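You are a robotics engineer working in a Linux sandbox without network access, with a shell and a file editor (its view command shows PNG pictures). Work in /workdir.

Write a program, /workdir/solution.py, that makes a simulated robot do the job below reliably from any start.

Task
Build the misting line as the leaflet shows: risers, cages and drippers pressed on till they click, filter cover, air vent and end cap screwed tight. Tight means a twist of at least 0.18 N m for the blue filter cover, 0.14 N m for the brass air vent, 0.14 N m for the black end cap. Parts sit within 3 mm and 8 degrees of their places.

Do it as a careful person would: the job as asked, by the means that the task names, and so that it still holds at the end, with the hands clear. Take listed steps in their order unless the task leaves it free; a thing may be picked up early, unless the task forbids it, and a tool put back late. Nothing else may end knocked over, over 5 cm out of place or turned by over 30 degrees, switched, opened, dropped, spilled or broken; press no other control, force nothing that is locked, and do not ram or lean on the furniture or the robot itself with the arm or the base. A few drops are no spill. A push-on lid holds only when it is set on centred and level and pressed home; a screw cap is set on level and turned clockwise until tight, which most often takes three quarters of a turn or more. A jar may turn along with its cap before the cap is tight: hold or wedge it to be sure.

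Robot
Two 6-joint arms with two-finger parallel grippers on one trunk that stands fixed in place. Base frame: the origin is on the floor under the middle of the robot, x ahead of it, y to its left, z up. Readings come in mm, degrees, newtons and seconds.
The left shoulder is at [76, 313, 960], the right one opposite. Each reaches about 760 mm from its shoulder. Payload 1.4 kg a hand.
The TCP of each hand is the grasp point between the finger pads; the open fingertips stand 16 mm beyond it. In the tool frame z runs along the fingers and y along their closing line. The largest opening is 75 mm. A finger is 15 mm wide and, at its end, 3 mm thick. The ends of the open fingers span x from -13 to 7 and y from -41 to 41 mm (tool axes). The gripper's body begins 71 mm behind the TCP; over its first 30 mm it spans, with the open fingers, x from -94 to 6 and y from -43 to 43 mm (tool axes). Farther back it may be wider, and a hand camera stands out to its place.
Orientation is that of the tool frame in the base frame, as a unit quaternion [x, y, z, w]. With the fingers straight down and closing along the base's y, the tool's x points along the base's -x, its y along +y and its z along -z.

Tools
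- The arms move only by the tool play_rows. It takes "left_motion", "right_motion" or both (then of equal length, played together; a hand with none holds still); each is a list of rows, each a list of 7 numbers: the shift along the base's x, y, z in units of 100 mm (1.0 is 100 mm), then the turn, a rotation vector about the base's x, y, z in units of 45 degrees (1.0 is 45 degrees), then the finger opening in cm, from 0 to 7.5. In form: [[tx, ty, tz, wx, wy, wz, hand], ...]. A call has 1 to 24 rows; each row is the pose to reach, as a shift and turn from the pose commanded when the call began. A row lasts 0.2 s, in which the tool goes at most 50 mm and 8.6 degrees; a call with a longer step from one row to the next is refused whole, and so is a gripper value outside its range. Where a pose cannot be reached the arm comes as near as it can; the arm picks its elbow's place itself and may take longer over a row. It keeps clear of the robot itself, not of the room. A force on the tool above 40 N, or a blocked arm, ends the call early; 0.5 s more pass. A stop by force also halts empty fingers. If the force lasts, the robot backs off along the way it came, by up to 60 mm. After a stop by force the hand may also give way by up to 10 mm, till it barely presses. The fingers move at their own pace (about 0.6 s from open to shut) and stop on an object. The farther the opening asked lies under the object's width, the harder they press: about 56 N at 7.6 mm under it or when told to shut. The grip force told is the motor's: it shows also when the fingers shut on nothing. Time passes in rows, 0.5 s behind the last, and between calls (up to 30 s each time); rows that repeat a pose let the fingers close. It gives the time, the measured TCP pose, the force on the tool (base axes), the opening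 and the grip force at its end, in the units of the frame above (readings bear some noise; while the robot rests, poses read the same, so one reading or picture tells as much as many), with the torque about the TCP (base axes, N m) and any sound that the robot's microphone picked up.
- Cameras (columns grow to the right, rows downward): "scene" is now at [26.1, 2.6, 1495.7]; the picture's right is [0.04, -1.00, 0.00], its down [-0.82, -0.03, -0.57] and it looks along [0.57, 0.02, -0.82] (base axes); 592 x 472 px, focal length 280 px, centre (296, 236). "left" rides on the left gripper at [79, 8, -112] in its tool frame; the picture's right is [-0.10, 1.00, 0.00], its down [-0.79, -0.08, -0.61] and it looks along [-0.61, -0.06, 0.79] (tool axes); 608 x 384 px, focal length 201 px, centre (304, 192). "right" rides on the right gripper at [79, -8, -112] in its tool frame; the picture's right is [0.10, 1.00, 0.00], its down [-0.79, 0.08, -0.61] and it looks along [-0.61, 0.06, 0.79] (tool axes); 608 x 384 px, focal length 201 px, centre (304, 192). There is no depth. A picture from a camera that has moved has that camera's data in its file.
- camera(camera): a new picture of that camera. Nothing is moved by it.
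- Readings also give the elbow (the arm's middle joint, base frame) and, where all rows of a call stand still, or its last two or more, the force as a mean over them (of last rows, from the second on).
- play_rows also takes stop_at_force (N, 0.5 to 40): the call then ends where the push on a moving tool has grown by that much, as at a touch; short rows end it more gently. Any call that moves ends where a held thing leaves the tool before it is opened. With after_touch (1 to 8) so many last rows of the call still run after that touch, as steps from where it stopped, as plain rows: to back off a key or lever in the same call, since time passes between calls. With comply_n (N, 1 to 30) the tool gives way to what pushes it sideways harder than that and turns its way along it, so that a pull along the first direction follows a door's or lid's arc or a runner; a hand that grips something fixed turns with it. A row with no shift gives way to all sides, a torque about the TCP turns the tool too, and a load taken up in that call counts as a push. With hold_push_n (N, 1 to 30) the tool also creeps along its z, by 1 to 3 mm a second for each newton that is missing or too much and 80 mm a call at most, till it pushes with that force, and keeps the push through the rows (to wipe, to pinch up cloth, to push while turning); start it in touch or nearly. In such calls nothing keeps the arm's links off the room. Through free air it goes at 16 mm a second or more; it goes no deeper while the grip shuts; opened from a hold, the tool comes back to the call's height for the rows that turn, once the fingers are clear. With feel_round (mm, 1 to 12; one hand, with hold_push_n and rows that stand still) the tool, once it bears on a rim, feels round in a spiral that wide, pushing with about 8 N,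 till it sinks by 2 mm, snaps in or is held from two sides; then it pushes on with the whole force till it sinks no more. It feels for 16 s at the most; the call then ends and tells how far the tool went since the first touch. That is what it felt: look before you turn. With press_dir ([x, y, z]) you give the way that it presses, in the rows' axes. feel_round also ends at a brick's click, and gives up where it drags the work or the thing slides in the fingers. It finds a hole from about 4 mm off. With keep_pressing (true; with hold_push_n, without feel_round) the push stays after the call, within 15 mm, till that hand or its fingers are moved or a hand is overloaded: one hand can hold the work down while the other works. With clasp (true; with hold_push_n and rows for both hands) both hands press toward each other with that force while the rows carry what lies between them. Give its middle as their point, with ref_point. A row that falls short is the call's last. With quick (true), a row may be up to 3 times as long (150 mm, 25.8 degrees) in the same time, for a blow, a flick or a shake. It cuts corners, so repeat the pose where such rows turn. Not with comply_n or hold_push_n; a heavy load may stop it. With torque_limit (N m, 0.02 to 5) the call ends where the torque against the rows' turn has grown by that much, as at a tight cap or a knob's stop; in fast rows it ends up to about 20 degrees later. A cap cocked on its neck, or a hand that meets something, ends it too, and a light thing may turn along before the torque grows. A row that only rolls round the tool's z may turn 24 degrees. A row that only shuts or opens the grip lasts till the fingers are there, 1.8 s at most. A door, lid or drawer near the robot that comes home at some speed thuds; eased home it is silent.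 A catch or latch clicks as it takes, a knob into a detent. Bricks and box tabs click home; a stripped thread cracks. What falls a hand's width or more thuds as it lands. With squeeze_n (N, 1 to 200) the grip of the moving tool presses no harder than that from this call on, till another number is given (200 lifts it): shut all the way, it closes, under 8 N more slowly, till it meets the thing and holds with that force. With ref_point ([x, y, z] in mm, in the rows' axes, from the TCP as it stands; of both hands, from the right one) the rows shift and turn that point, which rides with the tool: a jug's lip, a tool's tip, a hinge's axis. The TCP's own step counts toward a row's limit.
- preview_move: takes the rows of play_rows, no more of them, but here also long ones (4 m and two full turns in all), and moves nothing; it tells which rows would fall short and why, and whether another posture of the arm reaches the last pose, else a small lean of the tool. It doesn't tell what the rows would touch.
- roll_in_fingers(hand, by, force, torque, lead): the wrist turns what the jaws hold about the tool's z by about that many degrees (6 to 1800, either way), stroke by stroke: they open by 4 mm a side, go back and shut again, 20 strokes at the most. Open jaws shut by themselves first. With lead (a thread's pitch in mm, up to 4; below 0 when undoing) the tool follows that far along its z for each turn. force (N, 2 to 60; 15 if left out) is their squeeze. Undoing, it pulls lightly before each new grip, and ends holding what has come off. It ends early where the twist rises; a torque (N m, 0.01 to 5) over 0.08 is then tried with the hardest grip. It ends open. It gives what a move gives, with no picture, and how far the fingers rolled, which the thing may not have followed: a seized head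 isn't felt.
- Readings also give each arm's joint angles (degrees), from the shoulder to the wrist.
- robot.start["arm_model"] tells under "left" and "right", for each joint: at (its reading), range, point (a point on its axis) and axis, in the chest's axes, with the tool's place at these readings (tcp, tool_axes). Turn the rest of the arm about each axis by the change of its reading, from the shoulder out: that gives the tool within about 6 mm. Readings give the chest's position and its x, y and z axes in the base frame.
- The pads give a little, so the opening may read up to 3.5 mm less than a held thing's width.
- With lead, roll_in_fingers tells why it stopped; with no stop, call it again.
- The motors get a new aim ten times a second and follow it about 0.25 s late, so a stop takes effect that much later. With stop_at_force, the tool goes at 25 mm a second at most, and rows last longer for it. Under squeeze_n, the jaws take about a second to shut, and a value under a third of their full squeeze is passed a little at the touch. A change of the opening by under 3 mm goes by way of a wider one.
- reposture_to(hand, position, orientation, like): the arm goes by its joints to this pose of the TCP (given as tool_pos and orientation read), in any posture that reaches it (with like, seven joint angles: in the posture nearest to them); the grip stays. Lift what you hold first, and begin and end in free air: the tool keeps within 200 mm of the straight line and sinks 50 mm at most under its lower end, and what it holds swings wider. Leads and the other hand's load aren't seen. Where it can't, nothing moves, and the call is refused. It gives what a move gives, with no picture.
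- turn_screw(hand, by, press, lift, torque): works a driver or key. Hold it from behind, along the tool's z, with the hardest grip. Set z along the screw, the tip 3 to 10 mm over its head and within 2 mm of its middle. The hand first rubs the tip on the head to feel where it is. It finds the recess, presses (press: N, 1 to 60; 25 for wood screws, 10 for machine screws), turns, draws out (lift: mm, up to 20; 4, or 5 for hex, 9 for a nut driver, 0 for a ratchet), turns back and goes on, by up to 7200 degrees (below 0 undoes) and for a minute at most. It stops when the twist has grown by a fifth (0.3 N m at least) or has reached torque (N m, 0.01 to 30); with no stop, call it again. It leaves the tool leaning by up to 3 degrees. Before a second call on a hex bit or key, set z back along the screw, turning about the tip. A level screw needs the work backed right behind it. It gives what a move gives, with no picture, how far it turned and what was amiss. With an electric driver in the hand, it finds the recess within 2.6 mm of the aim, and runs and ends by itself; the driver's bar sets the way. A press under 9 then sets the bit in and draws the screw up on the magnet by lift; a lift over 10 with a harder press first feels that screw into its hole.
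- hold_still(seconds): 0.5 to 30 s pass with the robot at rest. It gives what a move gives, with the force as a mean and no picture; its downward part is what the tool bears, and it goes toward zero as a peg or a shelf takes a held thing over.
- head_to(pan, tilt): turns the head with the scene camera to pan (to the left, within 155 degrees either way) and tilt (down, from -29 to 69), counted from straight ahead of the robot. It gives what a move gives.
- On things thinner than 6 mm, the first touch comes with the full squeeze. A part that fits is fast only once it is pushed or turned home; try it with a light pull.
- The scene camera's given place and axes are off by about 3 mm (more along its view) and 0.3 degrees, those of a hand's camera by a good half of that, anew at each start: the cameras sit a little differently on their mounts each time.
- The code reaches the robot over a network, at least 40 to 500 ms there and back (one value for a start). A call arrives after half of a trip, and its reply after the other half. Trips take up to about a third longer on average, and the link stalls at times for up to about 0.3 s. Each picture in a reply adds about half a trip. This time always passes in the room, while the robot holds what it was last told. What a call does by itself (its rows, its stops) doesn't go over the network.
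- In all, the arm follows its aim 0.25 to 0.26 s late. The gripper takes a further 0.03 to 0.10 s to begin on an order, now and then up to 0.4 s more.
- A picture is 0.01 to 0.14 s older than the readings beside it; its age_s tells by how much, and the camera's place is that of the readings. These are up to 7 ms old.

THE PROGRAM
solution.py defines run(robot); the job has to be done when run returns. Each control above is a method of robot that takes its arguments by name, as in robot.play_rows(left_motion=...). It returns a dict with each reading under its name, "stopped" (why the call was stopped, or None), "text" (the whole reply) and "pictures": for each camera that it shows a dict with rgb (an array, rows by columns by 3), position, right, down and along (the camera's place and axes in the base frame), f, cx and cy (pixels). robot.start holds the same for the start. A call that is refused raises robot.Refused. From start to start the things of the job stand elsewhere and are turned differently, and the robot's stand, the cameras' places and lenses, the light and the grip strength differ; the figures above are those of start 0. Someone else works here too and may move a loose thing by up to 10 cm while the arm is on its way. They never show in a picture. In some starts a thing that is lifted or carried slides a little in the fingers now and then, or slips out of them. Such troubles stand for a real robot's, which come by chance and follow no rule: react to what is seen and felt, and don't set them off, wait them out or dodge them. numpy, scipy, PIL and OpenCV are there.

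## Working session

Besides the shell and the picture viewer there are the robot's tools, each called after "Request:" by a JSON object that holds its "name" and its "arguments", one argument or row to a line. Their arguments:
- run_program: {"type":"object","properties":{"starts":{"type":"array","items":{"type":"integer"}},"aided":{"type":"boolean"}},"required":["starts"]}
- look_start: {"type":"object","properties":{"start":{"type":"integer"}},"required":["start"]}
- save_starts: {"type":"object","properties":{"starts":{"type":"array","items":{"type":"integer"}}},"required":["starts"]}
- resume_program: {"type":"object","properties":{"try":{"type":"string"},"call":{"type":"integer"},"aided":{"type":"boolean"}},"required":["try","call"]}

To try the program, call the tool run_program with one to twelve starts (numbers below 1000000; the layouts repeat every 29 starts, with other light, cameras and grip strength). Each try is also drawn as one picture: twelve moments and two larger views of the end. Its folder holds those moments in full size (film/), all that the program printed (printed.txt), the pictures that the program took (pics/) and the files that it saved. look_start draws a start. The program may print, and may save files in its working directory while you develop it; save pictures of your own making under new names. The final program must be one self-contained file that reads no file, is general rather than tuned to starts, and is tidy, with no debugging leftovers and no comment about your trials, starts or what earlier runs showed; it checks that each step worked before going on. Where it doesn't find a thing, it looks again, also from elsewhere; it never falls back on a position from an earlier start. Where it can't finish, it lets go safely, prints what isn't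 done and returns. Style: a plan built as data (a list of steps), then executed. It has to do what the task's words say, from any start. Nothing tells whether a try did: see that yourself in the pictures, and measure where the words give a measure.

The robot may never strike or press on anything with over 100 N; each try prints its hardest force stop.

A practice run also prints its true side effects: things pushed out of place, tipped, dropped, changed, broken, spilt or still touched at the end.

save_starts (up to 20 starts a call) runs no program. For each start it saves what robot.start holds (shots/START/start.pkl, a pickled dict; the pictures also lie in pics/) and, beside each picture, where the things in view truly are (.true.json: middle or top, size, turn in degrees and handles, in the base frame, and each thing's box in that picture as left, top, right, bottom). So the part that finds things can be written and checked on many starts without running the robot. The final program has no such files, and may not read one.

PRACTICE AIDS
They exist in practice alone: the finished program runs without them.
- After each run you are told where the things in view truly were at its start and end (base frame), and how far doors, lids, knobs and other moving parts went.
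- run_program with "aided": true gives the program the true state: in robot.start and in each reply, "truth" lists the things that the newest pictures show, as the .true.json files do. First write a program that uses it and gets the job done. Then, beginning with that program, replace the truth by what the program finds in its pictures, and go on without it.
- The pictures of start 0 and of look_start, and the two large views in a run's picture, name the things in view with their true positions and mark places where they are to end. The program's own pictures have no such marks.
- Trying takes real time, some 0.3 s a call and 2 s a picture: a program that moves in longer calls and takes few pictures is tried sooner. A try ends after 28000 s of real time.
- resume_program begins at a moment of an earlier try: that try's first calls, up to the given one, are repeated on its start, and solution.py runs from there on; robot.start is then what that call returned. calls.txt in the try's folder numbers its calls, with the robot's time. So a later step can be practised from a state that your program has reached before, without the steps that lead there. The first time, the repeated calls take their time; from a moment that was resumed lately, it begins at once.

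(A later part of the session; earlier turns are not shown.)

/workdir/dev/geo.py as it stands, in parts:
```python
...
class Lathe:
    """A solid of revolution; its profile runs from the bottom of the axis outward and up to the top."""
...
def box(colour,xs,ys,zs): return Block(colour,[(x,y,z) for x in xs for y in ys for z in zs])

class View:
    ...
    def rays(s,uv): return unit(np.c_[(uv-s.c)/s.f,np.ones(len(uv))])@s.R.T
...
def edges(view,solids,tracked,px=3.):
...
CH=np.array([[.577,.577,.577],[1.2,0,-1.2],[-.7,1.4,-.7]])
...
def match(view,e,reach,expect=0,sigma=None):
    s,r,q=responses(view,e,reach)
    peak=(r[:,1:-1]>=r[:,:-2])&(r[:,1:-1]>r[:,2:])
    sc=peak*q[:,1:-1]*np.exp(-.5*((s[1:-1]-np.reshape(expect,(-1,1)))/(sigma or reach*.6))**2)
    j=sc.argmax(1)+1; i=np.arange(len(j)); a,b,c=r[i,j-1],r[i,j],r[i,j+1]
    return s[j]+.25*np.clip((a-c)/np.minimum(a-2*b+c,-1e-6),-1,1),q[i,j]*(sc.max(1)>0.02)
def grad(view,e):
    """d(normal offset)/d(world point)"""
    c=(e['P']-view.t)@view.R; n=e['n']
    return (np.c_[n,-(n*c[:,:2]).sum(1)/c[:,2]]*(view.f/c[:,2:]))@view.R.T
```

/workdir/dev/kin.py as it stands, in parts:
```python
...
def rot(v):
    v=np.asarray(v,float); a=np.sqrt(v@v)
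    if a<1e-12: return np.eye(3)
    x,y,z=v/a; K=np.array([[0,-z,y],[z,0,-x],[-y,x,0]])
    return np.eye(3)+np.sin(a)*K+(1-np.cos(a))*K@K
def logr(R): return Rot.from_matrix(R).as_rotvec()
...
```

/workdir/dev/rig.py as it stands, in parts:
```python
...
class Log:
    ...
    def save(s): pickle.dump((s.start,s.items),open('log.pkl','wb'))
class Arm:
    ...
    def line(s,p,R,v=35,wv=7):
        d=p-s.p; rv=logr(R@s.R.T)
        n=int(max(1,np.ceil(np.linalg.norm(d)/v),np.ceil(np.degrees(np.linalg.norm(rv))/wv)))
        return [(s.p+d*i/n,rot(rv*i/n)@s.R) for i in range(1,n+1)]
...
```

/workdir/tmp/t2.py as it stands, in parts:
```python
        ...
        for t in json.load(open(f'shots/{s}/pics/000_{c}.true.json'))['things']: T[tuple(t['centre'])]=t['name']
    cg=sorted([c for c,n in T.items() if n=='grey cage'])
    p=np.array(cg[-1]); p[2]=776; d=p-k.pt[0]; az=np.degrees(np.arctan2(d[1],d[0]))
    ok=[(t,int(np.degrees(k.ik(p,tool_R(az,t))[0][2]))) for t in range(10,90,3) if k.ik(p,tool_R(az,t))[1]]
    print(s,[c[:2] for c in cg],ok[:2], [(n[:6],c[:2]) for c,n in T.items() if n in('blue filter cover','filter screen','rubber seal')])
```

```bash
cd /workdir; cat > dev/parshapes.py <<'E'
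from geo import *
RED,GREEN,BLUE,YELLOW,ORANGE=(185,62,55),(62,135,62),(62,98,172),(215,180,55),(215,120,52)
WHITE,GREY,DARK,BLACK,BRASS,WOOD,COVER=(225,224,218),(135,139,140),(82,85,88),(58,58,58),(190,138,35),(185,148,98),(72,102,155)
def dim(c,k=.3): return tuple(k*x for x in c)
P0=dict(r_stem=4.5,r_sz=16,r_col=10,r_cz=20,r_tube=8,r_f0=77,r_f1=80,r_fl=15,r_cup=11,r_top=88,r_bore=6.5,
 d_sz=16,d_r=12,d_z1=25,d_r2=10,d_z2=28,d_n0=2.8,d_n1=2,d_top=36,
 n_stem=6,n_sz=11,n_r=8,n_z=20,n_pin=2.5,n_pz=25.5,n_top=28,
 s_r=7.8,s_z=10,s_b=3,
 c_r=15,c_b=11.3,c_z0=8,c_z1=34,c_z2=40,c_top=43,c_r2=15,
 f_r=12.5,f_z0=5,f_m=11.5,f_z1=65,f_top=70,f_b=8.5,
 se_r=27,se_b=22,se_z=5,st_r=25,st_z=16,st_r2=19,st_z2=20,
 co_r=27,co_z0=18,co_r1=26,co_r2=25,co_z1=72,co_r3=21,co_top=78,
 v_r=14,v_z=31,v_r1=4,v_z1=37,v_k=5.5,v_kz=40,v_top=44,
 e_r=17,e_z=16,
 rk_z=22,rk_l=115,rk_w=22,nk_z=22,nk_l=65,nk_w=22,
 b_u0=-54,b_u1=443,b_v=41,b_z=12,p_z=32,p_r=12.5,sad_r=14,sad_l=12,
 F_r=28,F_z=55,F_n=21,F_top=70,F_b=13,
 V_u=73,V_r=13,V_z0=36,V_z=50,V_n=7,V_top=60,V_b=4.5,V_f=8,
 E_u=405,E_r=17,E_z=55,E_n=13,E_top=66,E_b=9.5,
 u_g=132,u_y=193,u_b=253,u_r1=306,u_r2=349,po_r=10,po_b=4.8,po_z=60,pr_z=64,pr_r=10,
 k1=106,k2=282,k_t=4,k_v=17,k_z=48,o_r=8,o_u=-52)
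ALONG=np.array([[0,0,1.],[1,0,0],[0,1,0]])
def shapes(p):
    class D: pass
    d=D(); d.__dict__.update(p); S={}
    for n,c in(('green',GREEN),('blue',BLUE),('yellow',YELLOW)):
        S[n+' riser']=[Lathe(c,[(0,0),(d.r_stem,0),(d.r_stem,d.r_sz),(d.r_col,d.r_sz),(d.r_col,d.r_cz),(d.r_tube,d.r_cz),(d.r_tube,d.r_f0),(d.r_fl,d.r_f0),(d.r_fl,d.r_f1),(d.r_cup,d.r_f1),(d.r_cup,d.r_top),(d.r_bore,d.r_top),(d.r_bore,d.r_top-10,dim(c)),(0,d.r_top-10,dim(c))])]
    S['red dripper']=[Lathe(RED,[(0,0),(d.r_stem,0),(d.r_stem,d.d_sz),(d.d_r,d.d_sz),(d.d_r,d.d_z1),(d.d_r2,d.d_z2),(d.d_n0,d.d_z2),(d.d_n1,d.d_top,BLACK),(0,d.d_top,BLACK)])]
    S['orange nozzle']=[Lathe(ORANGE,[(0,0),(d.n_stem,0),(d.n_stem,d.n_sz,dim(ORANGE,.7)),(d.n_r,d.n_sz),(d.n_r,d.n_z),(d.n_pin,d.n_z),(d.n_pin,d.n_pz),(d.n_pin*.6,d.n_top-.4),(0,d.n_top)])]
    S['white spinner']=[Lathe(WHITE,[(d.s_b,0),(d.s_r,0),(d.s_r,d.s_z),(d.s_b,d.s_z),(d.s_b,0,dim(WHITE))])]
    S['grey cage']=[Lathe(dim(GREY,.8),[(d.c_b,0),(d.c_r,0),(d.c_r,d.c_z0),(d.c_b,d.c_z0),(d.c_b,0,dim(GREY,.5))]),Lathe(GREY,[(0,d.c_z1),(d.c_r2,d.c_z1),(d.c_r2,d.c_z2),(d.c_r2*.55,d.c_z2*.3+d.c_top*.7,dim(GREY,1.15)),(0,d.c_top,dim(GREY,1.15))])]
    S['filter screen']=[Lathe(WHITE,[(d.f_b,0),(d.f_r,0),(d.f_r,d.f_z0),(d.f_m,d.f_z0),(d.f_m,d.f_z1,(135,133,125)),(d.f_r,d.f_z1),(d.f_r,d.f_top),(d.f_b,d.f_top),(d.f_b,0,dim(WHITE))])]
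    S['rubber seal']=[Lathe((175,70,58),[(d.se_b,0),(d.se_r,0),(d.se_r,d.se_z),(d.se_b,d.se_z),(d.se_b,0,dim(RED))])]
    S['stand']=[Lathe(WOOD,[(0,0),(d.st_r,0),(d.st_r,d.st_z),(d.st_r2,d.st_z,dim(WOOD,.4)),(d.st_r2,d.st_z2,dim(WOOD,.5)),(0,d.st_z2)])]
    S['blue filter cover']=[Lathe(COVER,[(0,0),(d.co_r,0),(d.co_r,d.co_z0),(d.co_r1,d.co_z0),(d.co_r2,d.co_z1),(d.co_r3,d.co_top),(0,d.co_top,dim(COVER,1.2))])]
    S['brass air vent']=[Lathe(BRASS,[(0,0),(d.v_r,0),(d.v_r,d.v_z),(d.v_r1,d.v_z1),(d.v_r1,d.v_kz),(d.v_k,d.v_kz),(d.v_k,d.v_top),(0,d.v_top)])]
    S['black end cap']=[Lathe(BLACK,[(0,0),(d.e_r,0),(d.e_r,d.e_z),(0,d.e_z,dim(BLACK,1.2))])]
    S['rack']=[box(WOOD,(-d.rk_l,d.rk_l),(-d.rk_w,d.rk_w),(0,d.rk_z))]
    S['tray']=[box(WOOD,(-d.nk_l,d.nk_l),(-d.nk_w,d.nk_w),(0,d.nk_z))]
    def neck(u,r,z0,z,n,top,b): return Lathe(DARK,[(0,z0),(r,z0),(r,z),(n,z),(n,top),(b,top),(b,z-10,dim(DARK)),(0,z-10,dim(DARK))],(u,0,0))
    def port(c,u,r,z): return Lathe(c,[(0,d.p_z),(r,d.p_z),(r,z),(d.po_b,z),(d.po_b,z-12,dim(c)),(0,z-12,dim(c))],(u,0,0))
    def tube(c,u0,u1,r): return Lathe(c,[(0,u0),(r,u0),(r,u1),(0,u1)],(0,0,d.p_z),ALONG)
    U=[d.u_g,d.u_y,d.u_b,d.u_r1,d.u_r2]
    S['line']=[box(dim(WOOD,.93),(d.b_u0,d.b_u1),(-d.b_v,d.b_v),(0,d.b_z)),tube(dim(DARK,.85),0,d.E_u,d.p_r),tube(ORANGE,d.o_u,0,d.o_r),
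        neck(0,d.F_r,d.b_z,d.F_z,d.F_n,d.F_top,d.F_b),neck(d.V_u,d.V_r,d.V_z0,d.V_z,d.V_n,d.V_top,d.V_b),Lathe(DARK,[(0,d.b_z),(d.V_f,d.b_z),(d.V_f,d.p_z),(0,d.p_z)],(d.V_u,0,0)),neck(d.E_u,d.E_r,d.b_z,d.E_z,d.E_n,d.E_top,d.E_b)]
    S['line']+=[port(c,u,r,z) for c,u,r,z in zip((GREEN,YELLOW,BLUE,RED,RED),U,[d.po_r]*3+[d.pr_r]*2,[d.po_z]*3+[d.pr_z]*2)]
    S['line']+=[tube(DARK,u-d.sad_l,u+d.sad_l,d.sad_r) for u in U]
    S['line']+=[box(WHITE,(u-d.k_t,u+d.k_t),(-d.k_v,d.k_v),(d.b_z,d.k_z)) for u in(d.k1,d.k2)]
    return S
def overlay(view,solids,e=None,scale=3,off=None,q=None):
    im=cv2.resize(view.rgb,None,fx=scale,fy=scale,interpolation=cv2.INTER_CUBIC)
    if e is None: e=edges(view,solids,range(len(solids)),1.5)
    for i,uv in enumerate(e['uv']):
        c=(255,0,255) if q is None else ((0,255,0) if q[i]>.3 else (255,0,255))
        x,y=((uv+.5)*scale-.5).round().astype(int); im[y:y+2,x:x+2]=c
    return im
E
cat > dev/calib.py <<'E'
import pickle,json,sys
from parshapes import *
from kin import *
from PIL import Image
def load(run):
    st,items=pickle.load(open(f'/workdir/runs/{run}/log.pkl','rb')); out=[]; last=st
    for n,k,r in items:
        if n=='camera':
            c=k['camera']; v=View(r['pictures'][c]); v.name=c; v.last=last; v.truth=r.get('truth'); v.R0,v.t0=v.R.copy(),v.t.copy(); out.append(v)
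        elif 'left_tool_pos' in r: last=r
    return st,out
def Rz(a): return rot([0,0,np.radians(a)])
def handmask(views,name):
    A=np.array([v.rgb for v in views if v.name==name],np.float32)
    sd=A.std(0).mean(2); m=A.mean(0).mean(2)
    mask=((sd<14)&(m<100)).astype(np.uint8)
    mask=cv2.morphologyEx(mask,cv2.MORPH_OPEN,np.ones((3,3)))
    n,l,s,_=cv2.connectedComponentsWithStats(mask); mask=(l==1+s[1:,4].argmax()).astype(np.uint8)
    return cv2.dilate(cv2.morphologyEx(mask,cv2.MORPH_CLOSE,np.ones((7,7))),np.ones((9,9)))
if __name__=='__main__':
    for run in('005_start6','005_start22'):
        st,V=load(run); s=V[0]
        Image.fromarray(s.rgb[130:300,170:420]).resize((1250,850),Image.BICUBIC).save(f'/workdir/tmp/{run}.png')
        t0={}
        for i,v in enumerate(V):
            cur=[(t['name'],tuple(t['centre'])) for t in v.truth]
            if i and cur!=prev: print(i,v.name,[c for c in cur if c not in prev])
            prev=cur
E
cd dev; python3 calib.py
```

```text
1 left [('blue filter cover', (706.0, 321.0, 779.0))]
2 left [('orange nozzle', (517.0, -190.0, 768.0))]
4 left [('blue filter cover', (706.0, 321.0, 779.0)), ('brass air vent', (462.0, 162.0, 762.0))]
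8 left [('orange nozzle', (517.0, -190.0, 768.0))]
9 left [('orange nozzle', (504.0, -149.0, 768.0))]
13 left [('blue filter cover', (706.0, 321.0, 779.0)), ('brass air vent', (462.0, 162.0, 762.0))]
15 left [('orange nozzle', (504.0, -149.0, 768.0)), ('orange nozzle', (517.0, -190.0, 768.0))]
16 left [('rubber seal', (430.0, 242.0, 758.0)), ('blue filter cover', (706.0, 321.0, 779.0)), ('brass air vent', (462.0, 162.0, 762.0))]
19 left [('orange nozzle', (504.0, -149.0, 768.0)), ('orange nozzle', (517.0, -190.0, 768.0)), ('filter screen', (527.0, 234.0, 776.0))]
20 left [('filter screen', (525.0, 233.0, 775.0))]
21 left [('blue filter cover', (706.0, 321.0, 779.0)), ('brass air vent', (462.0, 162.0, 762.0))]
22 right [('orange nozzle', (504.0, -149.0, 768.0)), ('orange nozzle', (517.0, -190.0, 768.0))]
23 right [('white spinner', (463.0, 28.0, 745.0))]
24 right [('blue filter cover', (706.0, 321.0, 779.0)), ('brass air vent', (462.0, 162.0, 762.0)), ('black end cap', (385.0, -62.0, 749.0)), ('nozzle block', (504.0, -149.0, 750.0)), ('leaflet', (837.0, -13.0, 873.0)), ('riser block', (537.0, 71.0, 750.0))]
26 right []
27 right []
28 right [('white spinner', (445.0, 76.0, 745.0)), ('white spinner', (463.0, 28.0, 745.0))]
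29 right [('orange nozzle', (490.0, -109.0, 768.0)), ('orange nozzle', (504.0, -149.0, 768.0)), ('orange nozzle', (517.0, -190.0, 768.0))]
31 right [('white spinner', (405.0, 146.0, 745.0)), ('brass air vent', (462.0, 162.0, 762.0)), ('black end cap', (385.0, -62.0, 749.0))]
33 right [('orange nozzle', (490.0, -109.0, 768.0))]
34 right [('orange nozzle', (504.0, -149.0, 768.0)), ('orange nozzle', (517.0, -190.0, 768.0))]
35 right [('white spinner', (405.0, 146.0, 745.0))]
36 right [('orange nozzle', (517.0, -190.0, 768.0))]
37 right [('blue filter cover', (706.0, 321.0, 779.0)), ('brass air vent', (462.0, 162.0, 762.0)), ('black end cap', (391.0, -107.0, 749.0)), ('nozzle block', (504.0, -149.0, 750.0)), ('green sieve', (620.0, -445.0, 756.0))]
38 right [('orange nozzle', (490.0, -109.0, 768.0)), ('orange nozzle', (507.0, -151.0, 769.0))]
39 right [('white spinner', (445.0, 76.0, 745.0)), ('white spinner', (405.0, 146.0, 745.0))]
40 right [('white spinner', (463.0, 28.0, 745.0))]
41 left [('orange nozzle', (517.0, -190.0, 768.0))]
11 left [('green riser', (508.0, 69.0, 790.0)), ('yellow riser', (503.0, 158.0, 790.0)), ('blue riser', (511.0, 109.0, 791.0)), ('red dripper', (510.0, 24.0, 764.0)), ('red dripper', (512.0, -21.0, 764.0))]
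12 left [('blue riser', (506.0, 113.0, 790.0))]
15 left [('white spinner', (394.0, 142.0, 745.0))]
16 left [('filter screen', (433.0, 275.0, 752.0))]
24 right [('blue filter cover', (681.0, 320.0, 779.0)), ('brass air vent', (426.0, 182.0, 762.0)), ('black end cap', (415.0, -67.0, 749.0)), ('nozzle block', (504.0, -134.0, 750.0)), ('riser block', (508.0, 68.0, 750.0))]
25 right [('leaflet', (865.0, 66.0, 873.0))]
26 right [('riser block', (508.0, 68.0, 750.0))]
28 right [('orange nozzle', (493.0, -92.0, 768.0))]
29 right [('orange nozzle', (504.0, -134.0, 768.0)), ('orange nozzle', (515.0, -175.0, 768.0))]
31 right [('white spinner', (394.0, 142.0, 745.0)), ('green riser', (516.0, 81.0, 792.0)), ('yellow riser', (505.0, 179.0, 790.0)), ('blue riser', (506.0, 133.0, 790.0)), ('red dripper', (509.0, 43.0, 764.0)), ('red dripper', (511.0, -1.0, 764.0)), ('black end cap', (415.0, -67.0, 749.0)), ('riser block', (509.0, 88.0, 750.0))]
32 right [('green riser', (509.0, 89.0, 790.0)), ('yellow riser', (506.0, 178.0, 790.0)), ('blue riser', (507.0, 133.0, 790.0)), ('riser block', (508.0, 88.0, 750.0))]
33 right [('orange nozzle', (493.0, -92.0, 768.0)), ('orange nozzle', (504.0, -134.0, 768.0)), ('white spinner', (381.0, -19.0, 745.0))]
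34 right [('orange nozzle', (515.0, -175.0, 768.0))]
35 right [('white spinner', (394.0, 142.0, 745.0)), ('white spinner', (386.0, -26.0, 745.0)), ('grey cage', (420.0, -192.0, 761.0))]
36 right [('orange nozzle', (515.0, -175.0, 768.0))]
37 right [('blue filter cover', (681.0, 320.0, 779.0)), ('brass air vent', (426.0, 182.0, 762.0)), ('black end cap', (414.0, -123.0, 749.0)), ('nozzle block', (504.0, -134.0, 750.0))]
38 right [('orange nozzle', (493.0, -92.0, 768.0)), ('orange nozzle', (504.0, -134.0, 768.0))]
39 right [('white spinner', (394.0, 142.0, 745.0)), ('white spinner', (386.0, -26.0, 745.0))]
40 right [('blue filter cover', (681.0, 320.0, 779.0))]
41 left [('orange nozzle', (515.0, -175.0, 768.0))]
```

View /workdir/tmp/005_start6.png

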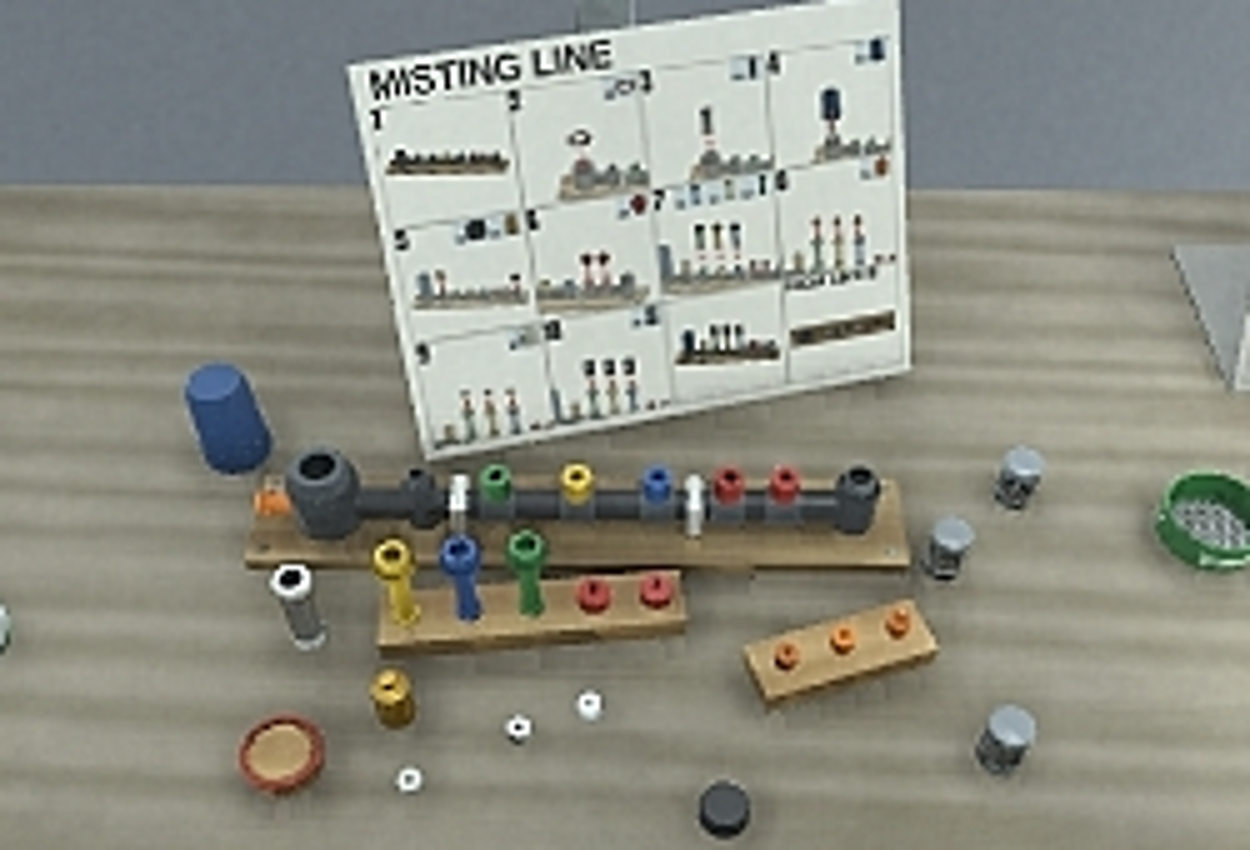

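```bash
cd /workdir/dev; python3 - <<'E'
from calib import *
import glob
seen={}
for run in('005_start6','005_start22'):
    st,V=load(run)
    for v in V:
        for t in v.truth:
            if t['name'] not in seen: seen[t['name']]=t; print(t)
st,V=load('005_start6'); s=V[0]
def at(x,y,z):
    d=s.rays(np.array([[170+x/5-.5,130+y/5-.5]]))[0]; return (s.t+d*(z-s.t[2])/d[2]).round(1)
print(at(317,465,810),at(859,478,806),at(496,475,800),at(785,477,804),at(248,562,752),at(910,558,752),at(901,482,752))
E
```

```text
{'name': 'orange nozzle', 'centre': [490.0, -109.0, 768.0], 'size': [16.0, 16.0, 28.0], 'yaw': -71.0, 'tilt': 0, 'foot_top_z': [754.0, 782.0]}
{'name': 'white spinner', 'centre': [445.0, 76.0, 745.0], 'size': [16.0, 15.0, 10.0], 'yaw': -121.0, 'tilt': 0, 'foot_top_z': [740.0, 750.0]}
{'name': 'filter screen', 'centre': [525.0, 232.0, 775.0], 'size': [25.0, 25.0, 70.0], 'yaw': -82.0, 'tilt': 0, 'foot_top_z': [740.0, 810.0]}
{'name': 'rubber seal', 'centre': [421.0, 232.0, 758.0], 'size': [54.0, 54.0, 5.0], 'yaw': -93.0, 'tilt': 0, 'foot_top_z': [756.0, 761.0]}
{'name': 'green riser', 'centre': [537.0, 71.0, 790.0], 'size': [30.0, 30.0, 88.0], 'yaw': -84.0, 'tilt': 0, 'foot_top_z': [746.0, 834.0]}
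{'name': 'grey cage', 'centre': [430.0, -251.0, 761.0], 'size': [30.0, 30.0, 43.0], 'yaw': -85.0, 'tilt': 0, 'foot_top_z': [740.0, 783.0]}
{'name': 'yellow riser', 'centre': [528.0, 160.0, 790.0], 'size': [30.0, 30.0, 88.0], 'yaw': -84.0, 'tilt': 0, 'foot_top_z': [746.0, 834.0]}
{'name': 'blue riser', 'centre': [533.0, 116.0, 790.0], 'size': [30.0, 30.0, 88.0], 'yaw': -84.0, 'tilt': 0, 'foot_top_z': [746.0, 834.0]}
{'name': 'red dripper', 'centre': [542.0, 26.0, 764.0], 'size': [24.0, 24.0, 36.0], 'yaw': -84.0, 'tilt': 0, 'foot_top_z': [746.0, 782.0]}
{'name': 'blue filter cover', 'centre': [706.0, 321.0, 779.0], 'size': [55.0, 55.0, 78.0], 'yaw': -119.0, 'tilt': 0, 'foot_top_z': [740.0, 818.0]}
{'name': 'brass air vent', 'centre': [462.0, 162.0, 762.0], 'size': [27.0, 27.0, 44.0], 'yaw': -106.0, 'tilt': 0, 'foot_top_z': [740.0, 784.0]}
{'name': 'black end cap', 'centre': [385.0, -62.0, 749.0], 'size': [34.0, 34.0, 18.0], 'yaw': -94.0, 'tilt': 0, 'foot_top_z': [740.0, 758.0]}
{'name': 'nozzle block', 'centre': [504.0, -149.0, 750.0], 'size': [130.0, 45.0, 20.0], 'yaw': -71.0, 'tilt': 0, 'foot_top_z': [740.0, 760.0]}
{'name': 'leaflet', 'centre': [837.0, -13.0, 873.0], 'size': [420.0, 193.0, 265.0], 'yaw': -75.0, 'tilt': 0, 'foot_top_z': [740.0, 1005.0]}
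{'name': 'riser block', 'centre': [537.0, 71.0, 750.0], 'size': [220.0, 45.0, 20.0], 'yaw': -84.0, 'tilt': 0, 'foot_top_z': [740.0, 760.0]}
{'name': 'green sieve', 'centre': [620.0, -445.0, 756.0], 'size': [78.0, 78.0, 32.0], 'yaw': -90.0, 'tilt': 0, 'foot_top_z': [740.0, 772.0]}
[629.2 228.8 810. ] [ 619.6 -168.5  806. ] [627.9  98.2 800. ] [ 622.3 -114.7  804. ] [583.7 284.9 752. ] [ 586.8 -210.8  752. ] [ 661.4 -214.2  752. ]
```

```bash
cd /workdir/dev; cat >> geo.py <<'E'

def jac2(view,P):
    """d(pixel)/d(world point): n x 2 x 3"""
    c=(P-view.t)@view.R; J=np.zeros((len(P),2,3)); J[:,0,0]=J[:,1,1]=1; J[:,:,2]=-c[:,:2]/c[:,2:]
    return (J*(view.f/c[:,2])[:,None,None])@view.R.T
def slopes(view,blur):
    im=cv2.GaussianBlur(view.rgb.astype(np.float32)@CH.T.astype(np.float32),(0,0),blur)
    gy,gx=np.gradient(im*2*blur,axis=(0,1)); return np.concatenate([gx,gy],2).reshape(-1,6)
def agreement(view,G,e,uv):
    want=e['step']@CH.T; size=np.linalg.norm(want,axis=1); u=want/size[:,None]
    w=np.c_[e['n'][:,:1]*u,e['n'][:,1:]*u].astype(np.float32)
    x=np.clip(uv[...,0]+.5,0,view.w-1).astype(int); y=np.clip(uv[...,1]+.5,0,view.h-1).astype(int)
    g=G[y*view.w+x]; r=np.maximum(np.einsum('knc,nc->kn',g,w),0)
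    return (r*r/(np.einsum('knc,knc->kn',g,g)+9))*np.tanh(r/(4+.15*size))
def swarm(view,e,J,L,rng,rounds=((4,1500),(3,600),(2,400),(1.5,300),(1.2,300))):
    """J: n x 2 x m; L: m x m root of the prior"""
    k=rng.permutation(len(e['uv']))[:300]; e={a:b[k] for a,b in e.items()}; A=(J[k]@L).reshape(-1,L.shape[1]).T
    pop=np.zeros((1,L.shape[1])); spread=1.
    for blur,n in rounds:
        G=slopes(view,blur)
        z=np.vstack([pop,pop[rng.integers(len(pop),size=n)]+spread*rng.normal(size=(n,L.shape[1]))])
        sc=agreement(view,G,e,e['uv']+(z@A).reshape(len(z),-1,2)).mean(1)-.002*(z*z).sum(1)
        o=np.argsort(-sc); pop=z[o[:8]]; spread*=.42
    return L@pop[0],sc[o[0]]
E
cat > bundle.py <<'E'
from calib import *
import time
rng=np.random.default_rng(0)
FOOT={'riser':746,'dripper':746,'nozzle':754,'seal':756}
def foot(n): return next((z for k,z in FOOT.items() if k in n and 'block' not in n),740)
def bodies(V,upto,line):
    B=[['line',Rz(line[2]),np.array([line[0],line[1],740.])]]; 
    for v in V[:upto]:
        for t in v.truth:
            n={'nozzle block':'tray','riser block':'rack'}.get(t['name'],t['name'])
            if n not in S or t['tilt']>0: continue
            p=np.array([*t['centre'][:2],foot(n)],float)
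            if any(b[0]==n and (np.linalg.norm(b[2]-p)<30 or n.split()[-1] not in('nozzle','spinner','cage','dripper')) for b in B): continue
            B.append([n,Rz(t['yaw']),p])
            if n=='rubber seal': B.append(['stand',np.eye(3),p*[1,1,0]+[0,0,740]])
    return B
def sol(B): return [(S[n],R,t) for n,R,t in B]
def get(v,B,px=3.):
    e=edges(v,sol(B),[i for i,b in enumerate(B) if i not in getattr(v,'skip',())],px)
    if v.name!='scene':
        k=v.mask[e['uv'][:,1].round().astype(int),e['uv'][:,0].round().astype(int)]==0; e={a:b[k] for a,b in e.items()}
    return e
def pivot(v): return v.t+v.R[:,2]*(137 if v.name!='scene' else 0)
def move(v,x):
    c=pivot(v); Q=rot(x[3:]); v.t=c+Q@(v.t-c)+x[:3]; v.R=Q@v.R
def camjac(v,P):
    A=np.zeros((len(P),3,6)); A[:,:,:3]=np.eye(3); A[:,:,3:]=np.cross(np.eye(3)[None],(P-pivot(v))[:,None]).transpose(0,2,1); return -A
def refine(v,B,reaches=(5,3,2)):
    for reach in reaches:
        e=get(v,B); J=np.einsum('nc,ncm->nm',grad(v,e),camjac(v,e['P'])); x=np.zeros(6)
        off,q=match(v,e,reach)
        for it in range(6):
            r=off-J@x; w=q/(1+(r/(reach*.3))**2)
            x=np.linalg.solve(J.T@(w[:,None]*J)+np.diag([.02]*3+[300]*3),J.T@(w*off))
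        move(v,x)
    return np.mean(q>.3),np.sqrt(np.sum(w*r*r)/w.sum()),len(q)
def err(v):
    c0=v.t0+v.R0[:,2]*137; return np.r_[pivot(v)-c0,np.degrees(logr(v.R@v.R0.T))]
P=dict(P0); P.update(rk_z=20,nk_z=20,rk_l=110,rk_w=22.5,nk_w=22.5,e_z=18,v_r=13.5,co_r=27.5,E_u=399,r_sz=14,r_cz=18,d_sz=14)
S=shapes(P)
if __name__=='__main__':
    st,V=load('005_start6'); B=bodies(V,33,(627,229,-90.6)); V=V[:40]
    M={n:handmask(V,n) for n in('left','right')}
    prev={}
    for i,v in enumerate(V):
        t0=time.time(); v.mask=M.get(v.name)
        if v.name!='scene':
            if v.name in prev: move(v,prev[v.name])
            for sc in(1,.4):
                e=get(v,B); x,s=swarm(v,e,jac2(v,e['P'])@camjac(v,e['P']),sc*np.diag([6]*3+[.045]*3),rng); move(v,x)
        r=refine(v,B); E=err(v); prev[v.name]=np.r_[E[:3],np.radians(E[3:])]*.7
        print(i,v.name,np.round(r,2),E.round(1),round(time.time()-t0,2))
    pickle.dump((V,B,P),open('/workdir/tmp/b6.pkl','wb'))
    Image.fromarray(np.vstack([overlay(V[i],sol(B),get(V[i],B,2))[::-1,::-1][380:] for i in(9,27)])).save('/workdir/tmp/a.png')
E
python3 bundle.py
```

```text
0 scene [8.80e-01 3.90e-01 4.22e+02] [-9.010e+01  2.600e+00  1.094e+02 -2.000e-01 -3.000e-01  1.000e-01] 0.05
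1 left [8.00e-01 4.40e-01 8.18e+02] [ 0.6 -0.6  0.2  0.5  0.2  3.4] 0.27
2 left [8.000e-01 4.400e-01 1.092e+03] [-2.   0.9  0.   0.6  0.   3.6] 0.29
3 left [6.200e-01 5.100e-01 1.117e+03] [-3.6 -1.9 -0.1 -0.3  1.   3.5] 0.29
4 left [4.80e-01 6.00e-01 8.19e+02] [-4.7  1.8 -1.2 -2.   1.   3.2] 0.27
5 left [5.50e-01 5.30e-01 5.64e+02] [-4.9 -0.5 -1.8 -2.   0.6  3. ] 0.23
6 left [  0.59   0.48 184.  ] [-4.4 -3.1 -3.3 -1.6  1.7  2.7] 0.18
7 left [  0.57   0.64 387.  ] [-11.   -1.3   3.2  -0.6   1.2   3.6] 0.23
8 left [  0.64   0.58 472.  ] [-10.1  -5.2  -0.1  -0.1   0.7   3.3] 0.24
9 left [6.600e-01 4.800e-01 1.425e+03] [-3.2 -1.4 -1.7  0.4  0.3  3.4] 0.33
10 left [7.100e-01 5.200e-01 1.246e+03] [-2.7 -0.1 -1.2  0.2  0.5  3.5] 0.34
11 left [7.300e-01 5.200e-01 1.411e+03] [-3.3  1.7 -2.1 -1.1  1.1  3.1] 0.38
12 left [6.800e-01 5.300e-01 1.292e+03] [-3.3  1.2 -2.6 -1.5  1.1  2.7] 0.37
13 left [7.20e-01 4.40e-01 6.66e+02] [-2.5  3.1 -1.5 -0.1  0.4  3.4] 0.33
14 left [  0.74   0.55 509.  ] [-3.5  5.5 -0.9 -0.  -1.   2.3] 0.29
15 left [7.70e-01 5.10e-01 7.76e+02] [-0.8  1.   0.5  1.1 -0.1  3.5] 0.35
16 left [5.80e-01 5.30e-01 8.22e+02] [-0.9 -0.9  0.3  0.2 -0.2  3.4] 0.34
17 left [5.400e-01 4.900e-01 1.038e+03] [-2.3 -2.  -0.  -0.7  0.3  3.5] 0.35
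18 left [  0.64   0.52 427.  ] [-1.  -3.3  0.3 -1.1  0.5  3.1] 0.24
19 left [6.500e-01 4.800e-01 1.223e+03] [-3.3  1.3 -1.  -1.1  1.2  3.5] 0.35
20 left [6.20e-01 4.60e-01 8.39e+02] [-3.   0.4  1.   0.8 -0.   3.8] 0.33
21 left [5.80e-01 5.10e-01 9.61e+02] [-0.  -3.   0.2  0.2  0.2  3.4] 0.3
22 right [7.90e-01 4.10e-01 5.77e+02] [ 3.1 -7.1  3.3 -2.6  2.8  1. ] 0.28
23 right [6.900e-01 4.500e-01 1.137e+03] [-0.9 -5.5 -2.6 -2.7  3.2  1. ] 0.33
24 right [5.800e-01 6.200e-01 1.001e+03] [-0.9 -5.2 -9.  -2.7  4.   0.6] 0.32
25 right [5.30e-01 6.00e-01 7.43e+02] [ -0.7 -10.1 -12.4  -2.    4.8   0.4] 0.28
26 right [5.30e-01 5.60e-01 7.37e+02] [ -3.7 -12.8 -10.5  -3.8   2.2  -0.8] 0.3
27 right [4.800e-01 5.900e-01 1.107e+03] [ -0.6 -13.  -12.6  -4.2   2.5  -0.1] 0.37
28 right [6.000e-01 5.400e-01 1.187e+03] [ -2.5 -10.5  -5.8  -3.7   2.5   0.2] 0.37
29 right [6.700e-01 5.500e-01 1.303e+03] [-0.1 -7.6 -8.4 -3.2  3.2  0.6] 0.39
30 right [6.800e-01 5.300e-01 1.333e+03] [  1.5  -9.7 -10.4  -3.4   3.2   0.4] 0.38
31 right [6.700e-01 5.300e-01 1.174e+03] [  2.7 -13.1  -8.8  -4.8   2.1  -0.2] 0.36
32 right [6.50e-01 5.40e-01 9.36e+02] [  3.  -14.7  -4.9  -4.8   1.7   0. ] 0.34
33 right [5.70e-01 5.20e-01 5.36e+02] [  4.6 -10.8  -0.9  -4.6   1.7   0. ] 0.34
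34 right [7.20e-01 4.00e-01 5.16e+02] [  2.4 -12.2  -3.3  -4.2   2.1   0.9] 0.34
35 right [6.70e-01 4.50e-01 8.63e+02] [ 1.1 -9.1 -3.8 -2.8  2.6  0.7] 0.33
36 right [6.700e-01 4.700e-01 1.016e+03] [ 1.1 -7.4 -9.9 -3.   2.5  0.2] 0.34
37 right [6.20e-01 5.20e-01 6.77e+02] [-3.1 -0.5 -6.9 -1.6  3.5 -0. ] 0.24
38 right [5.900e-01 5.200e-01 1.082e+03] [-3.  -4.8 -5.1 -2.1  3.3  0.1] 0.33
39 right [7.1e-01 4.4e-01 6.7e+02] [ 1.8 -6.9 -0.5 -2.5  3.3  0.6] 0.3
```

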